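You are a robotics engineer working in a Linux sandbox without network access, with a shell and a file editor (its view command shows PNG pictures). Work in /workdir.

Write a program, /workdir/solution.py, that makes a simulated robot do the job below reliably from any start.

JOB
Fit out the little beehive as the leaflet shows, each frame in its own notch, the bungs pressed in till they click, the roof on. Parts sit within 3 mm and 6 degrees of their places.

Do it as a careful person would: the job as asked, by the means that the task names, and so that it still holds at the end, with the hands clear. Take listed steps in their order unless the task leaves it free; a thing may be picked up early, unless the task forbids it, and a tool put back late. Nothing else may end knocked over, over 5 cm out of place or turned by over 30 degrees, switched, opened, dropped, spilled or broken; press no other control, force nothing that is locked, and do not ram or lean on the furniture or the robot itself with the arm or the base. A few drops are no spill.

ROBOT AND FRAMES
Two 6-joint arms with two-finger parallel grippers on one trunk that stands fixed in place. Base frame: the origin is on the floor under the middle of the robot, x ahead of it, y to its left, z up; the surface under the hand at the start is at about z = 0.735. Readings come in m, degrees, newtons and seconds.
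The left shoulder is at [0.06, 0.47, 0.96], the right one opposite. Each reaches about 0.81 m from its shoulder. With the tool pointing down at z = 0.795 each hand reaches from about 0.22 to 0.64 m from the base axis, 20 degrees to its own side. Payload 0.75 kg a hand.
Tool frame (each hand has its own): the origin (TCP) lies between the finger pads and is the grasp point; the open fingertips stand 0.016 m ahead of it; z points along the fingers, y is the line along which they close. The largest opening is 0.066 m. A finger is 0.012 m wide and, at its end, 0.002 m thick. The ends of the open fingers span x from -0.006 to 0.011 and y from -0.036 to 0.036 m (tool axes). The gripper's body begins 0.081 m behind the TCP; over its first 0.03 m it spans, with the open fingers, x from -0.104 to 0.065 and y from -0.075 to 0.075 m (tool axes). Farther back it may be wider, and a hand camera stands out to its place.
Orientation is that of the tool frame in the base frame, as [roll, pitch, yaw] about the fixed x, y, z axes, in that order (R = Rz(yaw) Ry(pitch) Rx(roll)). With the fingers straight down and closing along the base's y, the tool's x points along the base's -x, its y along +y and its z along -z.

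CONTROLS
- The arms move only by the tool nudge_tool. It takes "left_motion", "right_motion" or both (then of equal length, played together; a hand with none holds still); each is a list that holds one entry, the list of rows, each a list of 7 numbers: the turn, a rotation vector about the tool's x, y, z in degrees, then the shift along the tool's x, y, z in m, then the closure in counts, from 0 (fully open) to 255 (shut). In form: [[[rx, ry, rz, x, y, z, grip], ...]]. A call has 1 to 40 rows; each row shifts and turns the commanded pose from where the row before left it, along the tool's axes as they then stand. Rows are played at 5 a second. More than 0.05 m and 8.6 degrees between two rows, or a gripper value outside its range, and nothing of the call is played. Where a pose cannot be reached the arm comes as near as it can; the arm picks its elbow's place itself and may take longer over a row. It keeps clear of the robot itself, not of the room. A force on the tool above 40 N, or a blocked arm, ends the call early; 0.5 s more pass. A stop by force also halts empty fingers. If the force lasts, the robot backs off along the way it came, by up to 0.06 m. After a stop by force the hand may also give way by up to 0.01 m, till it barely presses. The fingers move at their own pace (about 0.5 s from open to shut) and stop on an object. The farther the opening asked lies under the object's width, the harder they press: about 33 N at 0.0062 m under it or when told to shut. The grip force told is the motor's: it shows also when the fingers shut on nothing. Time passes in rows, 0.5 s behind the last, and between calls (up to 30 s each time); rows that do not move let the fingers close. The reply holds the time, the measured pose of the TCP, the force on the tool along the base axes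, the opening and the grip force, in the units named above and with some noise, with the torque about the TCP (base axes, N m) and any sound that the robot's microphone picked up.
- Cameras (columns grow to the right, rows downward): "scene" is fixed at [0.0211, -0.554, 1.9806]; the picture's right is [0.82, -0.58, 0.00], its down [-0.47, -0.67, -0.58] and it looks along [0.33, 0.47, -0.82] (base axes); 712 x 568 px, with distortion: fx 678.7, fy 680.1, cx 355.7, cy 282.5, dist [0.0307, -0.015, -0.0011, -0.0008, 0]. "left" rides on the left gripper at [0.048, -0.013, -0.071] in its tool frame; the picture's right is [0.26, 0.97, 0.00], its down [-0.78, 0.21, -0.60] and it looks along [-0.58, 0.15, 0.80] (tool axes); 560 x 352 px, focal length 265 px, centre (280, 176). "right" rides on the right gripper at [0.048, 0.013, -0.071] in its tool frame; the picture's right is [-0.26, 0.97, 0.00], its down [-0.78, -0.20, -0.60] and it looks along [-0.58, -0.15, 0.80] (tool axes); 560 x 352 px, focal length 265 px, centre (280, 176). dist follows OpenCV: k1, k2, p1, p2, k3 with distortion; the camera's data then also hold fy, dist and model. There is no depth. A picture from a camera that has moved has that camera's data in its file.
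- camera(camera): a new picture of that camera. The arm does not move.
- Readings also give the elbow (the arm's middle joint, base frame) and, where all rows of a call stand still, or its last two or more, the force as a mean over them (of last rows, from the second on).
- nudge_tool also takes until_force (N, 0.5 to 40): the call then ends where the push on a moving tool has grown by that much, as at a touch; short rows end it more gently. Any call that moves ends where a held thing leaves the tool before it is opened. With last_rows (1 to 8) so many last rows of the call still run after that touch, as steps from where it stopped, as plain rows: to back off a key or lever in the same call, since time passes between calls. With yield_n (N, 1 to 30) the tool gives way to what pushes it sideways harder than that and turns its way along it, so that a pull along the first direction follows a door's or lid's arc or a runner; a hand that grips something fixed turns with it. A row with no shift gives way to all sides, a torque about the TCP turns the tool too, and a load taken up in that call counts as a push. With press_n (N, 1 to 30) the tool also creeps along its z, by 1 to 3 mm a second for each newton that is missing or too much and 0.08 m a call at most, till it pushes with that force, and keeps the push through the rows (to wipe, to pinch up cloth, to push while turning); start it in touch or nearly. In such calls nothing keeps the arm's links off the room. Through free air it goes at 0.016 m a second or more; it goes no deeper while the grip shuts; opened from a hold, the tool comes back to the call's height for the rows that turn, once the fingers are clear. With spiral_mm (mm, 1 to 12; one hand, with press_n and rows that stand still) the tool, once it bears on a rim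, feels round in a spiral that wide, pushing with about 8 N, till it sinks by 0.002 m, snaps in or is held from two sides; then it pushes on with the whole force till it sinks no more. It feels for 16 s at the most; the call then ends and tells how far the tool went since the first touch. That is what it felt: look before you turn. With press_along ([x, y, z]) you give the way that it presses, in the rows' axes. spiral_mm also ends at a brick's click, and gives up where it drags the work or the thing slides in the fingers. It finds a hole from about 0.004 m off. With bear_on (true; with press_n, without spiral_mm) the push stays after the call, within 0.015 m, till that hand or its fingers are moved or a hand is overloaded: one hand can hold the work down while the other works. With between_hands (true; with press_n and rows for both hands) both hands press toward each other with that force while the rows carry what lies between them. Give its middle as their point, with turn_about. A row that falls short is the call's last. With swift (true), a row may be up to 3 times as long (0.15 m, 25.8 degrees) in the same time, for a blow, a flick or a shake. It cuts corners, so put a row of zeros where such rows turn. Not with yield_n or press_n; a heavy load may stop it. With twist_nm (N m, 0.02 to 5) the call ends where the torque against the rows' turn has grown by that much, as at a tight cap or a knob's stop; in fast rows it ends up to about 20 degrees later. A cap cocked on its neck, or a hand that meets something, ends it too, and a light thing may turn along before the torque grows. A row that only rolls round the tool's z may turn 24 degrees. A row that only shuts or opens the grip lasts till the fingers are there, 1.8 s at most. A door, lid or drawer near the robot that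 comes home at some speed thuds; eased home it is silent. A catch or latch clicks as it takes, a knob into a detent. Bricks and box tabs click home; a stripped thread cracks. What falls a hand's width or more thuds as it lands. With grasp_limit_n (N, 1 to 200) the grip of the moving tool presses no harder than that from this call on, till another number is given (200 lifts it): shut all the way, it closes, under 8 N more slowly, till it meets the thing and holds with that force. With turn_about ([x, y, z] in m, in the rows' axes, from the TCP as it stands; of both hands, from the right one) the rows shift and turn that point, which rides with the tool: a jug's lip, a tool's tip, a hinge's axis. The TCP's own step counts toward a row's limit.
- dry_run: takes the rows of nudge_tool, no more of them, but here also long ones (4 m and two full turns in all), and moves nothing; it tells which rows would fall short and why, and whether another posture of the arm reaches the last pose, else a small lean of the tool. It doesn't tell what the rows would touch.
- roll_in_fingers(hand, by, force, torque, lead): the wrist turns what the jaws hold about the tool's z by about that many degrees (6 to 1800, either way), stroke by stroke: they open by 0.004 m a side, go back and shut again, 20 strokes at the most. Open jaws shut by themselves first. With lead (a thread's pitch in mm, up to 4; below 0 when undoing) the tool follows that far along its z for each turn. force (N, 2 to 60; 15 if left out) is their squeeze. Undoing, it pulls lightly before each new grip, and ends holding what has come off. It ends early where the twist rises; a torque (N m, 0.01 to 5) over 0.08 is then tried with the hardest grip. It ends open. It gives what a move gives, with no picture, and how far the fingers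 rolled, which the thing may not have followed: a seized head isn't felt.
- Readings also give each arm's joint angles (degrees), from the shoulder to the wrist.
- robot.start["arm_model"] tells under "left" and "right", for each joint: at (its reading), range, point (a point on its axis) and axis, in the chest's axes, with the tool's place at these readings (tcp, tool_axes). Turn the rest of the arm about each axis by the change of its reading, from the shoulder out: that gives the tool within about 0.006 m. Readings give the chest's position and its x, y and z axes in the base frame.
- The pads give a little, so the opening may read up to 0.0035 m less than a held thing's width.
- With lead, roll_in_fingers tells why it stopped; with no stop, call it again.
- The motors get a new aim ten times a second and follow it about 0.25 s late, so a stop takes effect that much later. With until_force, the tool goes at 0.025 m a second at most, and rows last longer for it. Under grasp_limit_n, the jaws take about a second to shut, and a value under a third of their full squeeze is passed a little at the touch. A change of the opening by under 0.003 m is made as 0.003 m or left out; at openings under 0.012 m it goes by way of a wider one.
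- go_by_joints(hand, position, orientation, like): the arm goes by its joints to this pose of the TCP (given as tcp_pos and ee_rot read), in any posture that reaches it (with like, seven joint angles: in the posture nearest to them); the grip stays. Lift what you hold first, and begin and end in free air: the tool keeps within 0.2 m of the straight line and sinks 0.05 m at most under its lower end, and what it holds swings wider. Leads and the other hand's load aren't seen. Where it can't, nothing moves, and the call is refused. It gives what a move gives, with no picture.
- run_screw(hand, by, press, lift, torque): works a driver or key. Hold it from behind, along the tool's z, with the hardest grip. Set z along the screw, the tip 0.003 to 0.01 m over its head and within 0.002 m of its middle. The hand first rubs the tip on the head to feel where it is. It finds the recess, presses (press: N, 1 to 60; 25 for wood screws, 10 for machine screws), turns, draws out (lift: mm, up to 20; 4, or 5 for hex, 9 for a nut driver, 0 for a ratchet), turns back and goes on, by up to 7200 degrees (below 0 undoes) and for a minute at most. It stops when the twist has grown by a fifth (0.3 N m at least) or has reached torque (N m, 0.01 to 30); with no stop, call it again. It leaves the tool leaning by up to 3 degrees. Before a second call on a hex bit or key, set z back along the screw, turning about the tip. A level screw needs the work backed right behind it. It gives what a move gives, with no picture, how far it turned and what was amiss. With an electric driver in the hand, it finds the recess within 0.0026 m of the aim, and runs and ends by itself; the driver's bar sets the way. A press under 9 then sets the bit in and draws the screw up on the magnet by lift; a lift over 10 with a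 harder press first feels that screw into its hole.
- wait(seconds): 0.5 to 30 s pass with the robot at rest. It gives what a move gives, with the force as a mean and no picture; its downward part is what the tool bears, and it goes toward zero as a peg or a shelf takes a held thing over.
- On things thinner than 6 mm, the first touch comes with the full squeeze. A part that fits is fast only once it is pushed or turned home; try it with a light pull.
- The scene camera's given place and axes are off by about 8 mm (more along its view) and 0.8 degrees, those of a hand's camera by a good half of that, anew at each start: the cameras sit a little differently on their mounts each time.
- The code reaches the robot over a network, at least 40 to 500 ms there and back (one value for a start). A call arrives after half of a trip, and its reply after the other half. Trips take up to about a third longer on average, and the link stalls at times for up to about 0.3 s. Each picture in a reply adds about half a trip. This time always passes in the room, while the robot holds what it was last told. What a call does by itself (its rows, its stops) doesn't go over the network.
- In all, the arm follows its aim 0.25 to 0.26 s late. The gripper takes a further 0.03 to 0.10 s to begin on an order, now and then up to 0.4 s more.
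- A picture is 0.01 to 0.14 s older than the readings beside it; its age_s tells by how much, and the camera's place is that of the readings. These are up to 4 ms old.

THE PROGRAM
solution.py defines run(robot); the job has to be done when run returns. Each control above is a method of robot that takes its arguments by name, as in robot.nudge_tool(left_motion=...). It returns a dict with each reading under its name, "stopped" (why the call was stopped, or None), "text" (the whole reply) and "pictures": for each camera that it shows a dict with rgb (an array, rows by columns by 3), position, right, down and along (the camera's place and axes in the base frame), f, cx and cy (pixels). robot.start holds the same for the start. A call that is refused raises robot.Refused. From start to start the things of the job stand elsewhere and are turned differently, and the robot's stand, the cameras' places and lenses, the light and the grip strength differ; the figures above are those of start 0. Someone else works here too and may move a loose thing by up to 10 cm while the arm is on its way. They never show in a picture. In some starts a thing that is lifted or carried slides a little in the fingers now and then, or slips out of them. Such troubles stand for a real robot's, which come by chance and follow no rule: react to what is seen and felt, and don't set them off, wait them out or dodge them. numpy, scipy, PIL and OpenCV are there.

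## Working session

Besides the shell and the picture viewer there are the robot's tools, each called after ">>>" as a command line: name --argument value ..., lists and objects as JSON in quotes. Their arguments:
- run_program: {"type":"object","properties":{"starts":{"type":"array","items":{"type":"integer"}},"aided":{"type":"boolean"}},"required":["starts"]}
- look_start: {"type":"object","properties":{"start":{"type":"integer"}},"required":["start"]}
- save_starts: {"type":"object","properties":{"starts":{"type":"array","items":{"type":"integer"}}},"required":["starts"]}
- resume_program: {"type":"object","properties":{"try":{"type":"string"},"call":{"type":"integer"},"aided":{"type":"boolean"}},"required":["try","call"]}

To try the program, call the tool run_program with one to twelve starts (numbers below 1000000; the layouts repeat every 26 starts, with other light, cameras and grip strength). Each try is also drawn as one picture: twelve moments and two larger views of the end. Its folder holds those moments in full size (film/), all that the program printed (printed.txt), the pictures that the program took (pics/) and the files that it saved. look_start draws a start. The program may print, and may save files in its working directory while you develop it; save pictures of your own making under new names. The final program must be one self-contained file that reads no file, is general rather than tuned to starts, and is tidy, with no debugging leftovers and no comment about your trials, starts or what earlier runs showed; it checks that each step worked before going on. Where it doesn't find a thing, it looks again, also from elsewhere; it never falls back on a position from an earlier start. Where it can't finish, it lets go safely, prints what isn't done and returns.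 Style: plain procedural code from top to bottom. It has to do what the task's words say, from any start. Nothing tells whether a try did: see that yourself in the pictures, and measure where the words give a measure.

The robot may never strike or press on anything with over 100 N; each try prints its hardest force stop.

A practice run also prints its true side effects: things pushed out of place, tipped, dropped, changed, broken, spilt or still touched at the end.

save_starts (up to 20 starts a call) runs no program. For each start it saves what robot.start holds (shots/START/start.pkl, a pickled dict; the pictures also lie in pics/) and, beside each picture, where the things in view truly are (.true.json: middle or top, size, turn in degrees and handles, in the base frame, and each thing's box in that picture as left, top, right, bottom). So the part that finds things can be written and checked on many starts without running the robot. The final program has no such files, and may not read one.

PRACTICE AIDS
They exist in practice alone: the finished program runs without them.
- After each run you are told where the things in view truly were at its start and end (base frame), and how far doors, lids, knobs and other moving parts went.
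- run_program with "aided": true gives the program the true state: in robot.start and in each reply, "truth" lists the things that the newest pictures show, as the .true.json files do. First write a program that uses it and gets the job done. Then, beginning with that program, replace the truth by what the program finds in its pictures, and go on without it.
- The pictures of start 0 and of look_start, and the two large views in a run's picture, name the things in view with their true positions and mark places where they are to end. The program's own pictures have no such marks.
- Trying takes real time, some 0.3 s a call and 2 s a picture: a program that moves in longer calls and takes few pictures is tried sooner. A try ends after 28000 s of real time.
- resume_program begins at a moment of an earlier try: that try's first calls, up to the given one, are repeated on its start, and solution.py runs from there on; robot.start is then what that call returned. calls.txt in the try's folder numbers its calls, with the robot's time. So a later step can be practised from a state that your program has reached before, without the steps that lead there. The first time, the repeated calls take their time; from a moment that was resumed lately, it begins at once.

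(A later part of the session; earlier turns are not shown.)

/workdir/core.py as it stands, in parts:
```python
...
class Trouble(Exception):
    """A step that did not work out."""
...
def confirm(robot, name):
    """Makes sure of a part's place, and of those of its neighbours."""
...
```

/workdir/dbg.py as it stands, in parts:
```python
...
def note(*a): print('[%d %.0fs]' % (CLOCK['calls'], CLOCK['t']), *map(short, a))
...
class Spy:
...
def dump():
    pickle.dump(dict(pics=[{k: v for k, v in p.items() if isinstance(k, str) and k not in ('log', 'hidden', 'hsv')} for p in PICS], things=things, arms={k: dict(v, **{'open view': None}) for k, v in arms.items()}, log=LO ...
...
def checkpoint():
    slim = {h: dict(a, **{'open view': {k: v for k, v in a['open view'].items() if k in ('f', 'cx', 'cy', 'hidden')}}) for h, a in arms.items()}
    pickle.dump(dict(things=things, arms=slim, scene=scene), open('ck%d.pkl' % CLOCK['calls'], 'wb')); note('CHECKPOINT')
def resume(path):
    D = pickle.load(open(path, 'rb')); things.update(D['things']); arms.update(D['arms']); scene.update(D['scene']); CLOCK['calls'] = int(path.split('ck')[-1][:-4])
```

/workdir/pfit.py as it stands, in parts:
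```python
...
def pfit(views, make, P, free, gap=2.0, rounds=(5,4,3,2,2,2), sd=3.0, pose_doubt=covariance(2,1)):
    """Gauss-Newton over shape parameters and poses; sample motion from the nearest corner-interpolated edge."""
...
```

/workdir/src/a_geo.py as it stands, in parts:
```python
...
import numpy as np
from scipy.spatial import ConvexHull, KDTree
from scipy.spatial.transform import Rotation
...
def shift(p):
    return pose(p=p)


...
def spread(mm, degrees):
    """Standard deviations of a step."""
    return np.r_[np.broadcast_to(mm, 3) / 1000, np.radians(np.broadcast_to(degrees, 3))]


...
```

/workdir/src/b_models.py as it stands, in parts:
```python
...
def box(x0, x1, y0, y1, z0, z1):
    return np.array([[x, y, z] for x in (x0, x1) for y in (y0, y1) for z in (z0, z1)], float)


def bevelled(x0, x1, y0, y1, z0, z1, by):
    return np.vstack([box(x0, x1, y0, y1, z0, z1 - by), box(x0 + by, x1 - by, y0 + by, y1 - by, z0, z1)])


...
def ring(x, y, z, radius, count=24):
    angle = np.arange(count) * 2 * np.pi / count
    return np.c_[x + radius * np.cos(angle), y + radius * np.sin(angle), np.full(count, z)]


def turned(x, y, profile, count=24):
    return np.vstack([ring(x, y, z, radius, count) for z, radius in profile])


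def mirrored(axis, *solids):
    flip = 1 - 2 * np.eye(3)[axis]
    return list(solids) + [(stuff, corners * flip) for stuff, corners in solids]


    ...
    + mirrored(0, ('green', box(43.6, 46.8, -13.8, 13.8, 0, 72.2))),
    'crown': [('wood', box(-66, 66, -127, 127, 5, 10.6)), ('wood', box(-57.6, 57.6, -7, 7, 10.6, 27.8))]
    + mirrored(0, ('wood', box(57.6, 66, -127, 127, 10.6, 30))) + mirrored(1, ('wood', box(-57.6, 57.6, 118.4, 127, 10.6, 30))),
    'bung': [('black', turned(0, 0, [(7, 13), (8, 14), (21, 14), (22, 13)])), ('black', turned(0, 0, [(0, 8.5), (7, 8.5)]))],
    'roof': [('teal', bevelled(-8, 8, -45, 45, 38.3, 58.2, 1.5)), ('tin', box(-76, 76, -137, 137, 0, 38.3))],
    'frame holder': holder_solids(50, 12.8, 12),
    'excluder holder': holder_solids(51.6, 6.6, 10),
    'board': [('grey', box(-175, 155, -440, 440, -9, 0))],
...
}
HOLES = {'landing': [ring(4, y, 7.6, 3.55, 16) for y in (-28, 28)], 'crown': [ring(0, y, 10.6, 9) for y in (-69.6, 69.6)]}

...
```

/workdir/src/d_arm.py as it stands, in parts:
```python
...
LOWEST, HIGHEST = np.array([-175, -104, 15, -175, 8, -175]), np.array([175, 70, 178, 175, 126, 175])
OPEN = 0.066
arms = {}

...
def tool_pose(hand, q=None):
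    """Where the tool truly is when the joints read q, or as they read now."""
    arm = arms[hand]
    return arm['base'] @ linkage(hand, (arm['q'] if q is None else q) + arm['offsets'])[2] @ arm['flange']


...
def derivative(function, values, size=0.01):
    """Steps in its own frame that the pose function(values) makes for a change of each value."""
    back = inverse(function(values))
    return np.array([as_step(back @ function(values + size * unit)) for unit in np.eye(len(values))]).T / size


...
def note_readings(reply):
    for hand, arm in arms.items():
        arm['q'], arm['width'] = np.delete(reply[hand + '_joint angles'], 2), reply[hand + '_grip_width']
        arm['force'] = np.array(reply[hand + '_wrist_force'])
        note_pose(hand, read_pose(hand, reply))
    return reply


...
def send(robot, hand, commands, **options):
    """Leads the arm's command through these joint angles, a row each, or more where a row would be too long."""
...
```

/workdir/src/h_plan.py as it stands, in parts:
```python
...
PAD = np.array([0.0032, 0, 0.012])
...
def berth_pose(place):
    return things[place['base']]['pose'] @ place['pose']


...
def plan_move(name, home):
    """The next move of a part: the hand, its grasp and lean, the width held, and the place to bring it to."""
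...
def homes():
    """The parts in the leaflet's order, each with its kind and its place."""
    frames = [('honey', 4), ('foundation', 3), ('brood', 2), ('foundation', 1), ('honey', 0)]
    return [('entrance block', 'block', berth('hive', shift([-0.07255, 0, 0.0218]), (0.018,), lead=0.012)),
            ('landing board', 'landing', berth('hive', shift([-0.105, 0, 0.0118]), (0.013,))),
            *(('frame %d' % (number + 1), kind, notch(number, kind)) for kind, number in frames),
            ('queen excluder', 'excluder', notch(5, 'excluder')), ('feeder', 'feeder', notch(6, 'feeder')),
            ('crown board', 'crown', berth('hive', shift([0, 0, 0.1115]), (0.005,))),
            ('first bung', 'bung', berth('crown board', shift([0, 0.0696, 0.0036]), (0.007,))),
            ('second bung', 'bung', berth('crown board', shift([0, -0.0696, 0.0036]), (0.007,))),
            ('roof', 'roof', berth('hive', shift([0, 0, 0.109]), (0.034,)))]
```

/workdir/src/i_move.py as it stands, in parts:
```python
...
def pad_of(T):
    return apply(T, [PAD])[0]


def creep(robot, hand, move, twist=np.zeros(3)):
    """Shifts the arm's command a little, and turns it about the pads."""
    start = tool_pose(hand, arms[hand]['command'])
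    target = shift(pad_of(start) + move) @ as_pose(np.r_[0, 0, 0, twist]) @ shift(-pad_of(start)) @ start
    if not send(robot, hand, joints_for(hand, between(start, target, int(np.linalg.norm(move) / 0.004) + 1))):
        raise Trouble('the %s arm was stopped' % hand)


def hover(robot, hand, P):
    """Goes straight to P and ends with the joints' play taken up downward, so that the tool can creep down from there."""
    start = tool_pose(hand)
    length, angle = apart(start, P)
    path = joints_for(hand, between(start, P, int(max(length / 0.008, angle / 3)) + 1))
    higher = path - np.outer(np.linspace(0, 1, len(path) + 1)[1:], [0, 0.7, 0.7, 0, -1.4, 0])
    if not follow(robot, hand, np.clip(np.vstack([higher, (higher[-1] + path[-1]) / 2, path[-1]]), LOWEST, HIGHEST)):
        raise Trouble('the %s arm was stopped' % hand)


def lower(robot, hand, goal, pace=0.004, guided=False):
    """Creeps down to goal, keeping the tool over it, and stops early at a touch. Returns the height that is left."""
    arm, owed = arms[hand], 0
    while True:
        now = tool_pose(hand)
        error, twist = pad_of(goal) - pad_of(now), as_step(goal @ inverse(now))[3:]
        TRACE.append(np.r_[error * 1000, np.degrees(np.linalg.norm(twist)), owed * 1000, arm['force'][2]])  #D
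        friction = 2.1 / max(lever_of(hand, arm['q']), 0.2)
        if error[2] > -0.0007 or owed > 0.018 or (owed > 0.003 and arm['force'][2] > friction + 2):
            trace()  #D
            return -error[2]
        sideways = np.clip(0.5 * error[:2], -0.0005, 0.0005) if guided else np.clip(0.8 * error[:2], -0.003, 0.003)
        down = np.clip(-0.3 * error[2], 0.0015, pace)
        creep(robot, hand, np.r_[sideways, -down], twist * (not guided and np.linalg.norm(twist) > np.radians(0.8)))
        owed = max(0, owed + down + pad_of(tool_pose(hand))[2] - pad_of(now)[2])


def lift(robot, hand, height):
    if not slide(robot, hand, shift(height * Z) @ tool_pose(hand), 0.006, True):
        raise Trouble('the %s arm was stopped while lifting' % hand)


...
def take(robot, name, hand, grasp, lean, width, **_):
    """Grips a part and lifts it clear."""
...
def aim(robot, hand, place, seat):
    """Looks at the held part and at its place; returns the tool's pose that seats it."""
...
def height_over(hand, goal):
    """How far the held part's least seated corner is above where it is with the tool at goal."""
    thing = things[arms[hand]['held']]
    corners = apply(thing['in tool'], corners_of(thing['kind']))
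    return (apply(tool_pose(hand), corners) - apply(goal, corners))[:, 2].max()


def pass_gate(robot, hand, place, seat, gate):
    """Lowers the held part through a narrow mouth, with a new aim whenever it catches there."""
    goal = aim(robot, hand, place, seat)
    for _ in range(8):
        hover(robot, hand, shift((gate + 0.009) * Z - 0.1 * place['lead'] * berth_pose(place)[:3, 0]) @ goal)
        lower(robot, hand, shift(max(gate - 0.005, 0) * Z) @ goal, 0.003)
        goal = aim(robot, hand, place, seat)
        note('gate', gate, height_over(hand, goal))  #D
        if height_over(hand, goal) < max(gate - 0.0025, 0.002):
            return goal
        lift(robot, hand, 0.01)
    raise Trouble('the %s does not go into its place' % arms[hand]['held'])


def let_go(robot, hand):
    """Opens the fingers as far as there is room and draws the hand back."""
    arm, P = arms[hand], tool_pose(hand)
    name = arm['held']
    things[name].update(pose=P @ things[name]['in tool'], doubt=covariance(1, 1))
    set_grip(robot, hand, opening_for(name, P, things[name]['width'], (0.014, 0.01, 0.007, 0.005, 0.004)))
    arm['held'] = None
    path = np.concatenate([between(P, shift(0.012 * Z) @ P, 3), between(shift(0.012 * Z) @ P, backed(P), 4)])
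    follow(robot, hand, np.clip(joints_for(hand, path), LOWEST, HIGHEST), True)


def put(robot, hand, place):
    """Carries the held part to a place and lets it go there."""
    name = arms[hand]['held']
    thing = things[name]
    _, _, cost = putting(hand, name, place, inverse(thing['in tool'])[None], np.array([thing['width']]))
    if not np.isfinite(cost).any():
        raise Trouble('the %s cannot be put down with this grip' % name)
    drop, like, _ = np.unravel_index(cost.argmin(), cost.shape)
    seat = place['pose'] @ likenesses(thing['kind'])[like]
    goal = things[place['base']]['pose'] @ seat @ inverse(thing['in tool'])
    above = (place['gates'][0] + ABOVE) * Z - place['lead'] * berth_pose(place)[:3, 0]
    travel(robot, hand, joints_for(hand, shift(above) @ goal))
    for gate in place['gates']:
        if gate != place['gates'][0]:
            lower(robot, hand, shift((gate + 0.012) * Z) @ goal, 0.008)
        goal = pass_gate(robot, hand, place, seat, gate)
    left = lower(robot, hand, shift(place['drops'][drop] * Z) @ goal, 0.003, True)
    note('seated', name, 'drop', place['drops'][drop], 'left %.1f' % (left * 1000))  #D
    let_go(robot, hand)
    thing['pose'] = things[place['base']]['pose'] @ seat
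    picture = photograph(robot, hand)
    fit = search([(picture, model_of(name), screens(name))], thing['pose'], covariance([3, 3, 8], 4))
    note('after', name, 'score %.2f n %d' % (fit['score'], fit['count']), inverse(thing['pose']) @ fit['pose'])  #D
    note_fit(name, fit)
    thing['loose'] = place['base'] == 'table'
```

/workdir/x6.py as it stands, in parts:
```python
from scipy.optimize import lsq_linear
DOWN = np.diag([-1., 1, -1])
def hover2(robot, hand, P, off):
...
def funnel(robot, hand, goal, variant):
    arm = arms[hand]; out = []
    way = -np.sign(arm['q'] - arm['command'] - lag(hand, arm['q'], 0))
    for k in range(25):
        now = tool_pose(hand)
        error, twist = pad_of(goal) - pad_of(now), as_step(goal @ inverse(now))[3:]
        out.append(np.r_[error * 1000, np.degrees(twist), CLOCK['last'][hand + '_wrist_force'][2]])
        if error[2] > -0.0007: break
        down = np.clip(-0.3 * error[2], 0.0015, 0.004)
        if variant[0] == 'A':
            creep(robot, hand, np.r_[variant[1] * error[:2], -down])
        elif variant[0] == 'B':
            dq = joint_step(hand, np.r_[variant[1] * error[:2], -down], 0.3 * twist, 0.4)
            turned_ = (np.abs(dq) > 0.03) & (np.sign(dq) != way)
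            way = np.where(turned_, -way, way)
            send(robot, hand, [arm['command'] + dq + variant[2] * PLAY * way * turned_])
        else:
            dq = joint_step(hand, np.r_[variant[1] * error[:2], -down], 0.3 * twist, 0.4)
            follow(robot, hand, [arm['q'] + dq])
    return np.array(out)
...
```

View /workdir/v/a.png

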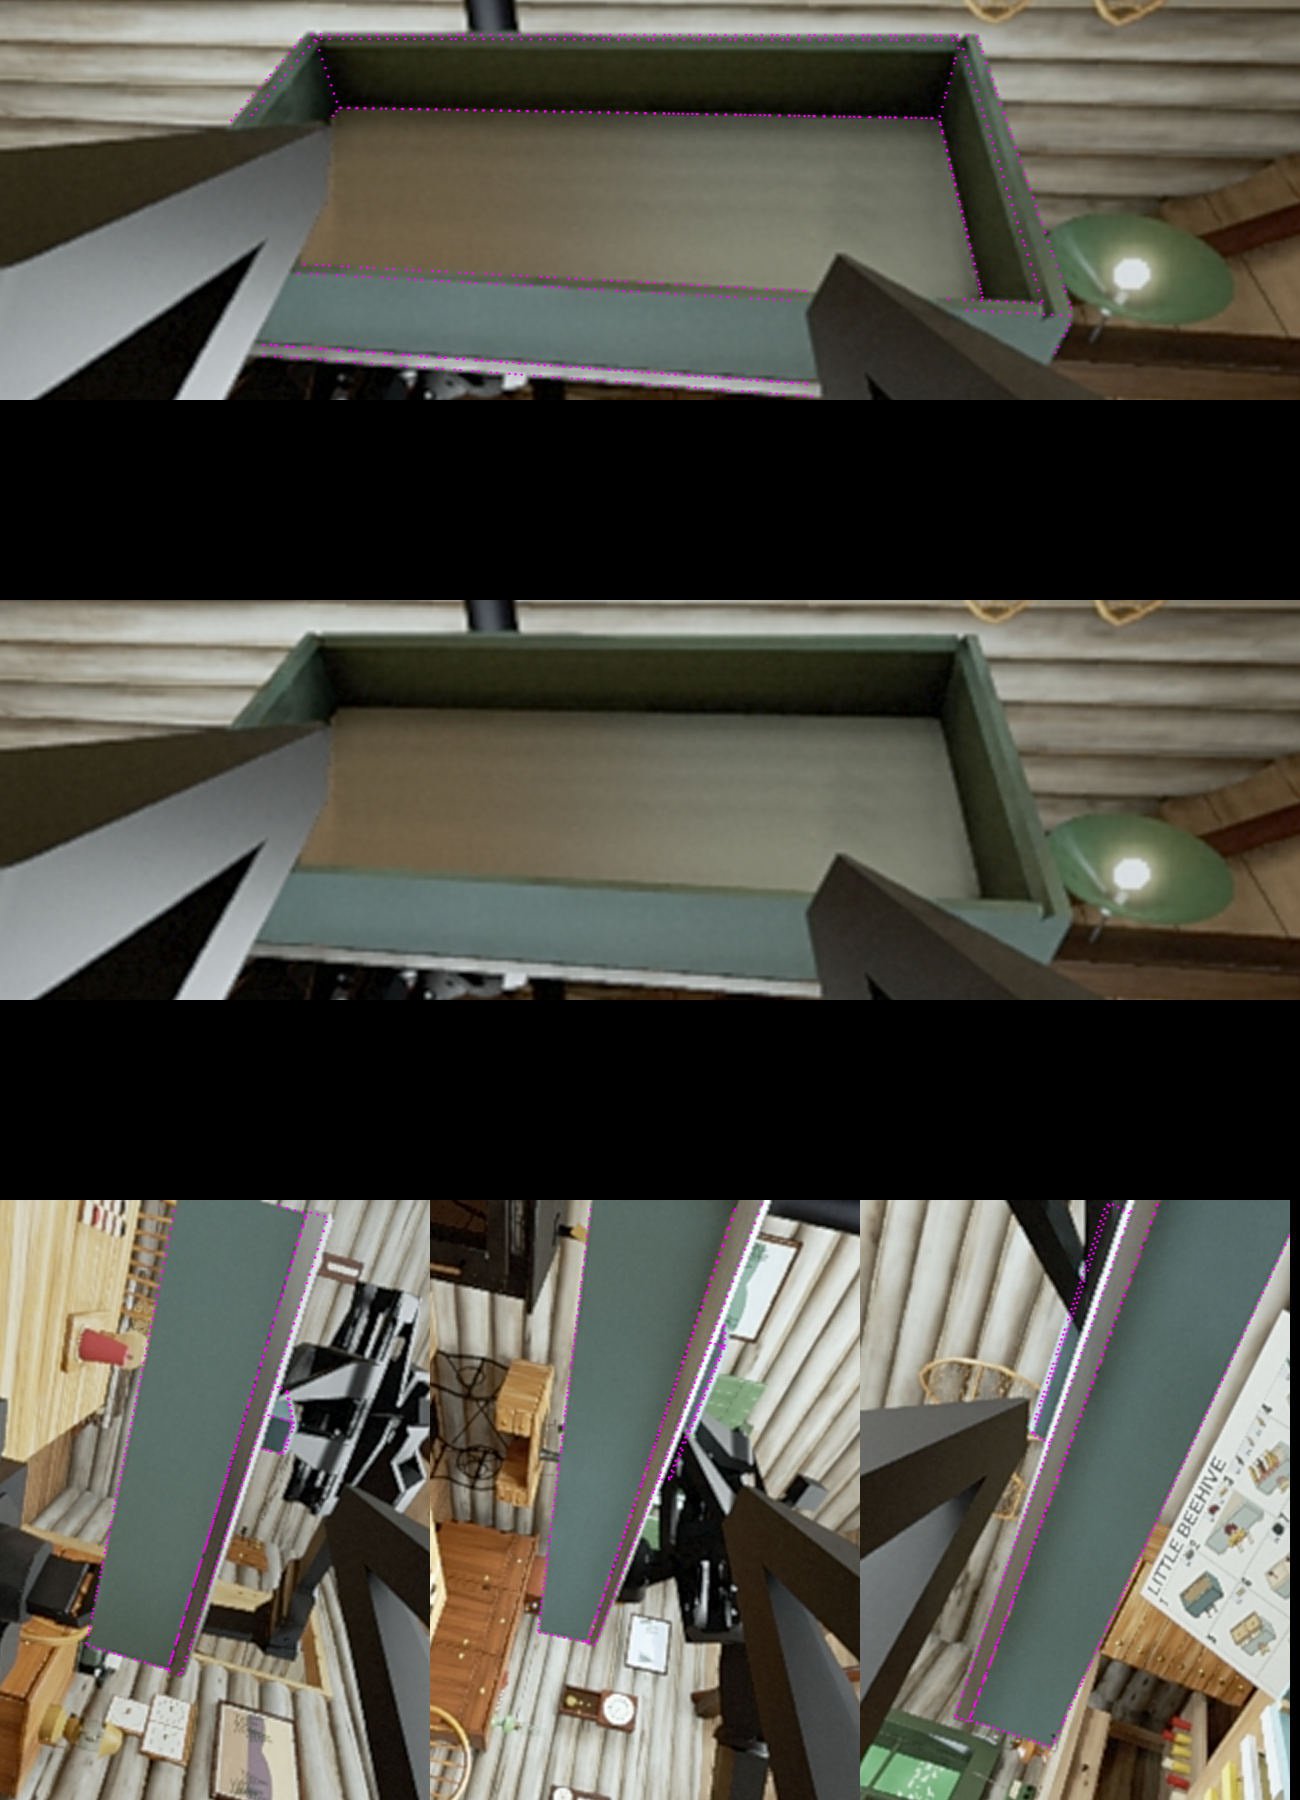

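View /workdir/v/b.png

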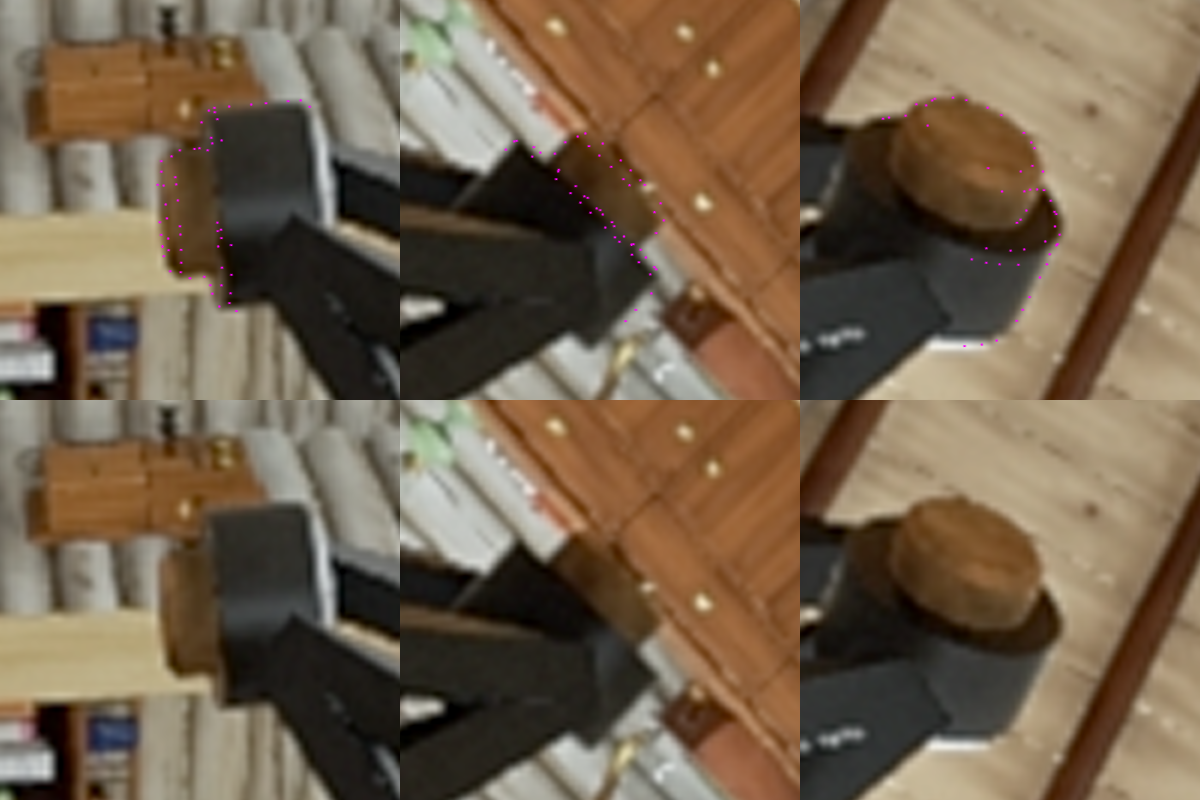

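```bash
cd /workdir
python3 - <<'E'
import os; os.chdir('/workdir')
def sub(f,a,b):
    s=open(f).read(); assert s.count(a)==1,(f,a,s.count(a)); open(f,'w').write(s.replace(a,b))
sub('src/b_models.py',"box(-66, 66, -127, 127, 5, 10.6))","box(-66, 66, -127, 127, 3.9, 10.6))")
sub('src/b_models.py',"""    + mirrored(0, ('wood', box(57.6, 66, -127, 127, 10.6, 30))) + mirrored(1, ('wood', box(-57.6, 57.6, 118.4, 127, 10.6, 30))),
    'bung': [('black', turned(0, 0, [(7, 13), (8, 14), (21, 14), (22, 13)])), ('black', turned(0, 0, [(0, 8.5), (7, 8.5)]))],
    'roof': [('teal', bevelled(-8, 8, -45, 45, 38.3, 58.2, 1.5)), ('tin', box(-76, 76, -137, 137, 0, 38.3))],""",
"""    + mirrored(0, ('wood', box(57.6, 66, -127, 127, 10.6, 30)))
    + mirrored(1, ('wood', box(-57.6, 57.6, 118.4, 127, 10.6, 30)), ('wood', box(-47.5, 47.5, 94, 113, 0, 3.9))),
    'bung': [('black', turned(0, 0, [(7, 14), (20.8, 14), (22, 12.8)])), ('cork', turned(0, 0, [(0, 7.5), (1.5, 9), (7, 9)]))],
    'roof': [('teal', bevelled(-8, 8, -45, 45, 38.3, 58.2, 1.5)), ('tin', box(-75.7, 75.7, -136.7, 136.7, 33, 38.3)),
             ('teal', box(-75.7, 75.7, -136.7, 136.7, 0, 33))],""")
sub('src/b_models.py',"ring(0, y, 10.6, 9) for y in (-69.6, 69.6)","ring(0, y, 10.6, 9.4) for y in (-69.5, 69.5)")
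sub('src/h_plan.py',"shift([0, 0, 0.1115]), (0.005,)","shift([0, 0, 0.1128]), (0.0045,)")
sub('src/h_plan.py',"shift([0, 0.0696,","shift([0, 0.0695,")
sub('src/h_plan.py',"shift([0, -0.0696,","shift([0, -0.0695,")
sub('src/h_plan.py',"shift([0, 0, 0.109]), (0.034,)","shift([0, 0, 0.1098]), (0.033,)")
sub('src/a_geo.py',"from scipy.spatial import","from scipy.optimize import lsq_linear\nfrom scipy.spatial import")
s=open('src/i_move.py').read()
a=s.index('def creep'); b=s.index('def hover')
s=s[:a]+'''def pad_motions(hand):
    """How the pads shift and turn in the room for a degree of each joint."""
    return np.kron(np.eye(2), tool_pose(hand)[:3, :3]) @ derivative(lambda q: tool_pose(hand, q) @ shift(PAD), arms[hand]['q'])


def creep(robot, hand, move, twist):
    """Moves the pads a little, mainly down, without turning back shoulder or elbow, which have much play."""
    scale = spread([0.15, 0.15, 0.4], 0.4)
    least = np.array([-np.inf, -12 * move[2], -12 * move[2], -np.inf, -np.inf, -np.inf])
    step = lsq_linear(np.vstack([pad_motions(hand) / scale[:, None], np.eye(6)]), np.r_[np.r_[move, twist] / scale, np.zeros(6)], (least, np.inf)).x
    if not send(robot, hand, [arms[hand]['command'] + step]):
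        raise Trouble('the %s arm was stopped' % hand)


'''+s[b:]
s=s.replace("def lower(robot, hand, goal, pace=0.004, guided=False):","def lower(robot, hand, goal, guided=False):")
s=s.replace("0.0015, pace)","0.0015, 0.004)")
s=s.replace("twist * (not guided and np.linalg.norm(twist) > np.radians(0.8)))","0.3 * twist * (not guided))")
a=s.index('def pass_gate'); b=s.index('def let_go')
s=s[:a]+'''def pass_gate(robot, hand, place, seat, goal, gate):
    """Lowers the held part through a narrow mouth, with a new aim whenever it catches there."""
    for _ in range(8):
        hover(robot, hand, shift((gate + 0.012) * Z - 0.1 * place['lead'] * berth_pose(place)[:3, 0]) @ goal)
        lower(robot, hand, shift(max(gate - 0.005, 0) * Z) @ goal)
        goal = aim(robot, hand, place, seat)
        note('gate', gate, height_over(hand, goal))  #D
        if height_over(hand, goal) < max(gate - 0.0025, 0.002):
            return goal
        lift(robot, hand, 0.01)
    raise Trouble('the %s does not go into its place' % arms[hand]['held'])


def press(robot, hand):
    """Pushes straight down, harder and harder, till something clicks, and eases off again."""
    arm = arms[hand]
    relaxed, motions = arm['command'], pad_motions(hand)
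    per_newton = -motions[2] * np.degrees(1) ** 2 / STIFFNESS
    for force in range(3, 37, 3):
        stopped = not send(robot, hand, [relaxed + force * per_newton])
        note('press', force, arm['force'], pad_of(tool_pose(hand)) * 1000, [l for l in arm['sounds'].split('\\n') if 'click' in l or 'sound' in l])  #D
        if stopped or 'click' in arm['sounds'] or arm['force'][2] > 34:
            break
    clicked = 'click' in arm['sounds']
    send(robot, hand, np.linspace(arm['command'], relaxed, 5)[1:])
    return clicked


'''+s[b:]
s=s.replace('''    for gate in place['gates']:
        if gate != place['gates'][0]:
            lower(robot, hand, shift((gate + 0.012) * Z) @ goal, 0.008)
        goal = pass_gate(robot, hand, place, seat, gate)
    left = lower(robot, hand, shift(place['drops'][drop] * Z) @ goal, 0.003, True)
''','''    goal = aim(robot, hand, place, seat)
    for gate in place['gates']:
        goal = pass_gate(robot, hand, place, seat, goal, gate)
    left = lower(robot, hand, shift(place['drops'][drop] * Z) @ goal, True)
    if place['base'] == 'crown board':
        thing['clicked'] = press(robot, hand)
''')
open('src/i_move.py','w').write(s)
sub('src/d_arm.py',"OPEN = 0.066\n","STIFFNESS = np.array([43, 265, 227, 10, 37, 10.4])\nOPEN = 0.066\n")
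E
cat > x8.py <<'E'
def run(robot):
    robot = Spy(robot)
    try:
        resume('/workdir/runs/020_start16/ck55.pkl')
        note_readings(robot.wait(seconds=0.5))
        for name, kind, home in homes()[9:]:
            for attempt in range(3):
                try:
                    confirm(robot, name)
                    move = plan_move(name, home); hand = move['hand']
                    take(robot, name, **move); break
                except Trouble as t: note(t)
            put(robot, hand, move['place'])
            checkpoint()
    finally:
        dump()
E
./mk.sh x8.py
```

```text
(no output)
```

>>> resume_program --try "020_start16" --call 55

```text
start 16: the program ran to its end; ended at 431 s after 146 calls; force stops 1, the hardest at 40 N; side effects: none; picture: runs/026_start16/film.png
truly, at the start (base frame, m): mating hive box middle [0.526, 0.015, 0.802], turned -90.0 degrees; honey frame middle [0.633, 0.358, 0.785], turned -90.0 degrees; foundation frame middle [0.633, 0.202, 0.785], turned -90.0 degrees; brood frame middle [0.633, 0.41, 0.785], turned -90.0 degrees; foundation frame middle [0.633, 0.254, 0.785], turned -90.0 degrees; honey frame middle [0.633, 0.306, 0.785], turned -90.0 degrees; queen excluder middle [0.455, -0.17, 0.787], turned -90.0 degrees; frame feeder middle [0.455, -0.235, 0.786], turned -90.0 degrees; landing board middle [0.42, -0.36, 0.754], turned -90.0 degrees; entrance block middle [0.49, -0.37, 0.766], turned -90.0 degrees; crown board middle [0.419, 0.294, 0.757], turned -38.0 degrees; hive roof middle [0.623, -0.282, 0.773], turned -90.0 degrees; feed hole bung middle [0.485, -0.3, 0.755], turned -90.0 degrees; feed hole bung middle [0.36, -0.407, 0.746], turned 166.0 degrees; hive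 parts board middle [0.545, 0.015, 0.745], turned -90.0 degrees
truly, at the end (base frame, m): mating hive box middle [0.526, 0.015, 0.802], turned -90.0 degrees; honey frame middle [0.633, 0.358, 0.785], turned -90.0 degrees; foundation frame middle [0.633, 0.202, 0.785], turned -90.0 degrees; brood frame middle [0.633, 0.41, 0.785], turned -90.0 degrees; foundation frame middle [0.633, 0.254, 0.785], turned -90.0 degrees; honey frame middle [0.633, 0.306, 0.785], turned -90.0 degrees; queen excluder middle [0.455, -0.17, 0.787], turned -90.0 degrees; frame feeder middle [0.455, -0.235, 0.786], turned -90.0 degrees; landing board middle [0.42, -0.36, 0.754], turned -90.0 degrees; entrance block middle [0.49, -0.37, 0.766], turned -90.0 degrees; crown board middle [0.555, 0.014, 0.872], turned -90.0 degrees; hive roof middle [0.555, 0.016, 0.884], turned -90.0 degrees; feed hole bung middle [0.233, 0.008, 0.746], turned -20.0 degrees; hive parts board middle [0.545, 0.015, 0.745], turned -90.0 degrees; beehive leaflet middle [0.82, 0.015, 0.868], turned -90.0 degrees
n 350 strain 0.8 [ 0.4 -0.7 -0.1 -0.1 -0.1 -0.1]
[141 350s] gate 0.007 0.0029
   lower -0.1 -0.5 -2.7 r0.7 o0 f10 | -0.2 -0.8 -2.7 r0.6 o1 f10 | -0.4 -0.8 -2.6 r0.8 o3 f8 | 0.0 -0.6 -2.7 r0.9 o4 f6 (4)
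[145 353s] press 3 [-2.2 -4.4 11.1] [546.62 -58.73 879.43] []
[146 354s] press 6 [ 7.3  4.6 14.9] [546.17 -58.98 878.14] []
[147 355s] press 9 [-0.1 -3.7 15.6] [544.11 -59.29 876.55] []
[148 356s] press 12 [ 3.9 -1.7 17.4] [543.2  -59.55 875.16] []
[149 356s] press 15 [12.   3.4 22.5] [542.22 -59.84 874.26] []
[150 357s] press 18 [ 4.2 -7.  20.1] [541.72 -59.87 874.38] []
[151 359s] STOP stopped in row 1 (right hand): the force on the tool passed its limit at 40 N (the readings are from after the stop); the commanded pose is now the measured one []
[151 359s] press 21 [-3.2 -3.5  1.8] [542.03 -59.72 873.86] []
[152 360s] seated second bung drop 0 left 2.7
[155 364s] after second bung score 0.96 n 96 [ 1.7 -0.3 -1.9  0.2  1.8 -0.2]
[155 364s] CHECKPOINT
[159 384s] confirm roof score 0.70 n 730 strain 2.0 at [ 612.1 -285.3  744.4    0.2    0.3  179.2]
[159 384s] PLAN roof right 3.348 0 [ 611.5 -302.8  796.3  179.4  -54.8   89.7] True
[161 389s] before roof score 0.70 n 367 strain 1.1 at [ 612.  -285.4  744.2   -0.3   -0.   179.4] [ 0.1  0.1 -0.8 -0.5 -0.4  0.2] opening 0.038
   lower 1.0 -0.3 -14.0 r0.4 o0 f2 | 0.3 0.2 -9.6 r0.3 o0 f3 | 1.6 -0.0 -4.1 r0.3 o0 f4 | -0.3 0.1 -3.3 r0.5 o1 f3 | -0.7 0.1 -2.9 r0.6 o2 f4 | -1.3 0.1 -2.4 r0.8 o3 f3 | -0.6 0.2 0.1 r0.7 o2 f4 (7)
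[169 398s] closed 0.0156 0.016
[171 399s] held roof score 0.70 n 334 [-1.1  0.  -0.6  0.6  0.1 -0.1] width 15.6
[173 406s] held roof score 0.67 n 336 [ 0.1 -0.1 -0.  -0.3 -0.1 -0. ] width 15.6
[173 406s] base score 0.00 n 0 strain 0.0 [0. 0. 0. 0. 0. 0.]
   lower 0.9 0.1 -12.6 r0.7 o0 f-2 | -0.2 0.0 -9.6 r0.6 o1 f-1 | -0.6 -0.0 -8.7 r0.5 o3 f1 | -0.5 -0.1 -5.3 r0.5 o2 f1 | -0.5 -0.2 -3.5 r0.4 o2 f-1 | -0.3 -0.7 -2.5 r0.4 o2 f-0 | 0.3 -0.2 -0.3 r0.8 o2 f-0 (7)
[181 413s] held roof score 0.66 n 336 [-0.  -0.   0.  -0.1  0.1  0. ] width 15.6
[181 413s] base score 0.00 n 0 strain 0.0 [0. 0. 0. 0. 0. 0.]
[181 413s] gate 0.033 0.02982
   lower 0.6 -0.4 -28.2 r0.8 o0 f-0 | 0.9 0.1 -26.3 r0.7 o2 f1 | -0.2 -0.3 -1.6 r1.1 o8 f2 | -0.1 -0.5 -1.4 r0.9 o9 f4 | -0.4 -0.6 -1.4 r0.9 o11 f5 | -0.4 -0.8 -1.4 r0.9 o13 f4 | -0.3 -0.7 -1.4 r0.9 o14 f4 | -0.2 -0.7 -1.3 r0.8 o15 f8 (18)
[198 427s] seated roof drop 0 left 1.3
[201 430s] after roof score 0.67 n 382 [ 0.2 -1.6  0.8 -0.2 -0.1  0.3]
[201 430s] CHECKPOINT
```

```bash
cd /workdir && cut -c1-260 runs/026_start16/printed.txt | head -52
```

```text
[59 208s] confirm crown board score 0.79 n 742 strain 0.5 at [414.9 291.9 742.2  -2.3  -2.1  51.4]
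[59 208s] PLAN crown board left 2.616 0 [407.1 283.9 768.2 176.9 -42.1  53.5] True
[61 215s] before crown board score 0.87 n 746 strain 0.2 at [414.7 291.8 742.4  -2.1  -1.9  51.5] [-0.1  0.1 -0.   0.2  0.2  0.1] opening 0.036
   lower -1.3 1.5 -14.2 r0.4 o0 f3 | 0.9 -0.2 -9.7 r0.1 o0 f3 | 1.4 -2.1 -5.4 r0.4 o0 f3 | -0.5 0.4 -4.7 r0.6 o1 f3 | -0.5 0.5 -3.7 r0.8 o1 f3 | -0.4 0.5 -2.5 r0.8 o2 f2 | 0.4 -0.4 -1.6 r0.8 o2 f3 | 0.4 -0.2 0.4 r0.8 o2 f2 (8)
[70 224s] closed 0.0135 0.014
[72 226s] held crown board score 0.87 n 411 [ 0.1 -0.   0.1  0.6  0.3 -0.1] width 13.5
[74 235s] held crown board score 0.86 n 411 [-0. -0. -0. -0. -0.  0.] width 13.5
[74 235s] base score 0.00 n 0 strain 0.0 [0. 0. 0. 0. 0. 0.]
   lower 0.1 0.3 -14.2 r0.2 o0 f2 | -0.2 0.4 -10.9 r0.3 o1 f2 | 0.6 -0.3 -5.5 r0.4 o0 f2 | 0.5 -0.4 -4.3 r0.4 o0 f1 | 0.3 -0.3 -4.3 r0.3 o2 f3 | 0.3 -0.5 -2.0 r0.4 o1 f1 | 0.3 -0.6 -1.1 r0.5 o2 f1 | -0.7 0.4 -0.7 r0.1 o3 f4 (8)
[83 243s] held crown board score 0.85 n 411 [ 0.   0.  -0.  -0.1  0.2 -0. ] width 13.5
[83 243s] base score 0.00 n 0 strain 0.0 [0. 0. 0. 0. 0. 0.]
[83 243s] gate 0.0045 0.0009002
   lower -0.6 0.2 -0.6 r0.2 o0 f4 (1)
[83 243s] seated crown board drop 0 left 0.6
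[86 247s] after crown board score 0.79 n 780 [ 0.7  0.1  0.6  0.1 -0.2 -0.1]
[86 247s] CHECKPOINT
[90 264s] confirm first bung score 0.78 n 80 strain 0.1 at [ 472.9 -303.5  744.8   -0.2    3.1   -3.1]
[90 264s] PLAN first bung right 4.777 0 [ 473.6 -313.   767.8 -176.2  -34.8   84.8] False
[92 278s] before first bung score 0.82 n 114 strain 0.7 at [ 472.9 -303.3  743.6    0.5    2.8   -2.5] [ 0.1  0.3 -1.1  0.7 -0.3  0.6] opening 0.05
   lower -0.6 -1.0 -15.2 r0.5 o0 f4 | 1.0 -0.4 -9.8 r0.3 o0 f4 | 0.1 0.7 -7.0 r0.3 o0 f4 | 0.4 0.7 -4.7 r0.4 o0 f4 | -0.9 0.7 -3.3 r0.8 o0 f3 | 0.9 0.1 -1.7 r0.8 o0 f4 | 1.6 -0.1 -0.1 r0.8 o0 f2 (7)
[100 286s] closed 0.0262 0.028
[102 288s] held first bung score 0.90 n 80 [-1.3 -0.4  1.7  0.9  2.7 -0.7] width 26.2
[104 296s] held first bung score 0.92 n 80 [-0.  -0.1  0.1 -0.5  0.4 -1.1] width 26.2
   lower -0.9 0.2 -10.6 r0.5 o0 f3 | -0.8 0.1 -7.2 r0.6 o0 f3 | -0.6 0.5 -5.3 r0.5 o0 f3 | 0.5 0.3 -3.6 r0.4 o0 f2 | 0.7 0.6 -0.8 r0.4 o0 f2 | 1.0 0.6 0.6 r0.4 o0 f3 (6)
[111 302s] held first bung score 0.93 n 80 [ 0.2  0.2 -0.6 -1.8 -1.9 -1.4] width 26.2
[111 302s] gate 0 0.0005703
   lower 0.9 0.5 0.1 r2.9 o0 f3 (1)
[111 302s] seated first bung drop 0 left -0.1
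[114 305s] after first bung score 0.94 n 109 [-0.5  0.7 -3.3  1.8  1.   0.2]
[114 305s] CHECKPOINT
[116 313s] confirm second bung score 0.74 n 84 strain 0.2 at [ 348.8 -408.8  735.5    0.5   -2.8    0.2]
[116 313s] PLAN second bung right 3.274 0 [ 355.9 -413.7  758.8  177.8  -32.8  151.4] True
[118 316s] before second bung score 0.74 n 114 strain 1.7 at [ 348.2 -408.9  734.3    0.3   -0.3    0.4] [-0.7 -0.1 -1.2 -0.2  2.5  0.2] opening 0.05
   lower 0.8 -1.8 -13.5 r0.3 o0 f3 | 1.4 -1.2 -9.4 r0.3 o0 f4 | 0.4 -0.6 -6.9 r0.4 o0 f2 | 1.5 0.5 -3.6 r0.2 o0 f4 | -0.2 0.9 -1.6 r0.9 o0 f3 | -1.2 0.6 -1.1 r1.2 o1 f3 | -1.1 0.3 0.2 r1.3 o1 f2 (7)
[126 325s] closed 0.0262 0.028
[128 327s] held second bung score 0.94 n 78 [-0.2 -0.1  0.9  0.2  2.4  0.2] width 26.2
[131 341s] held second bung score 0.98 n 73 [-0.2 -0.1  0.4  1.4 -0.4  0.8] width 26.0
[131 341s] base score 0.86 n 450 strain 0.4 [ 0.2 -0.4 -0.2 -0.1 -0.1  0. ]
   lower 0.4 0.1 -16.7 r0.3 o0 f2 | -0.4 -1.0 -13.3 r0.2 o1 f4 | 0.1 -0.8 -5.3 r0.4 o0 f1 | 0.2 -0.1 -4.6 r0.6 o1 f3 | 0.0 0.0 -3.2 r0.6 o1 f3 | -0.0 -0.1 -2.3 r0.6 o2 f3 | 0.0 -0.1 -2.3 r0.6 o3 f3 | -0.4 -0.3 -0.6 r0.1 o3 f10 (9)
[141 350s] held second bung score 0.97 n 70 [-0.  -0.1 -0.3  0.5 -0.   0.5] width 26.0
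[141 350s] base score 0.80 n 350 strain 0.8 [ 0.4 -0.7 -0.1 -0.1 -0.1 -0.1]
[141 350s] gate 0.007 0.0029
   lower -0.1 -0.5 -2.7 r0.7 o0 f10 | -0.2 -0.8 -2.7 r0.6 o1 f10 | -0.4 -0.8 -2.6 r0.8 o3 f8 | 0.0 -0.6 -2.7 r0.9 o4 f6 (4)
[145 353s] press 3 [-2.2 -4.4 11.1] [546.62 -58.73 879.43] []
[146 354s] press 6 [ 7.3  4.6 14.9] [546.17 -58.98 878.14] []
[147 355s] press 9 [-0.1 -3.7 15.6] [544.11 -59.29 876.55] []
[148 356s] press 12 [ 3.9 -1.7 17.4] [543.2  -59.55 875.16] []
[149 356s] press 15 [12.   3.4 22.5] [542.22 -59.84 874.26] []
[150 357s] press 18 [ 4.2 -7.  20.1] [541.72 -59.87 874.38] []
[151 359s] STOP stopped in row 1 (right hand): the force on the tool passed its limit at 40 N (the readings are from after the stop); the commanded pose is now the measured one []
[151 359s] press 21 [-3.2 -3.5  1.8] [542.03 -59.72 873.86] []
[152 360s] seated second bung drop 0 left 2.7
```

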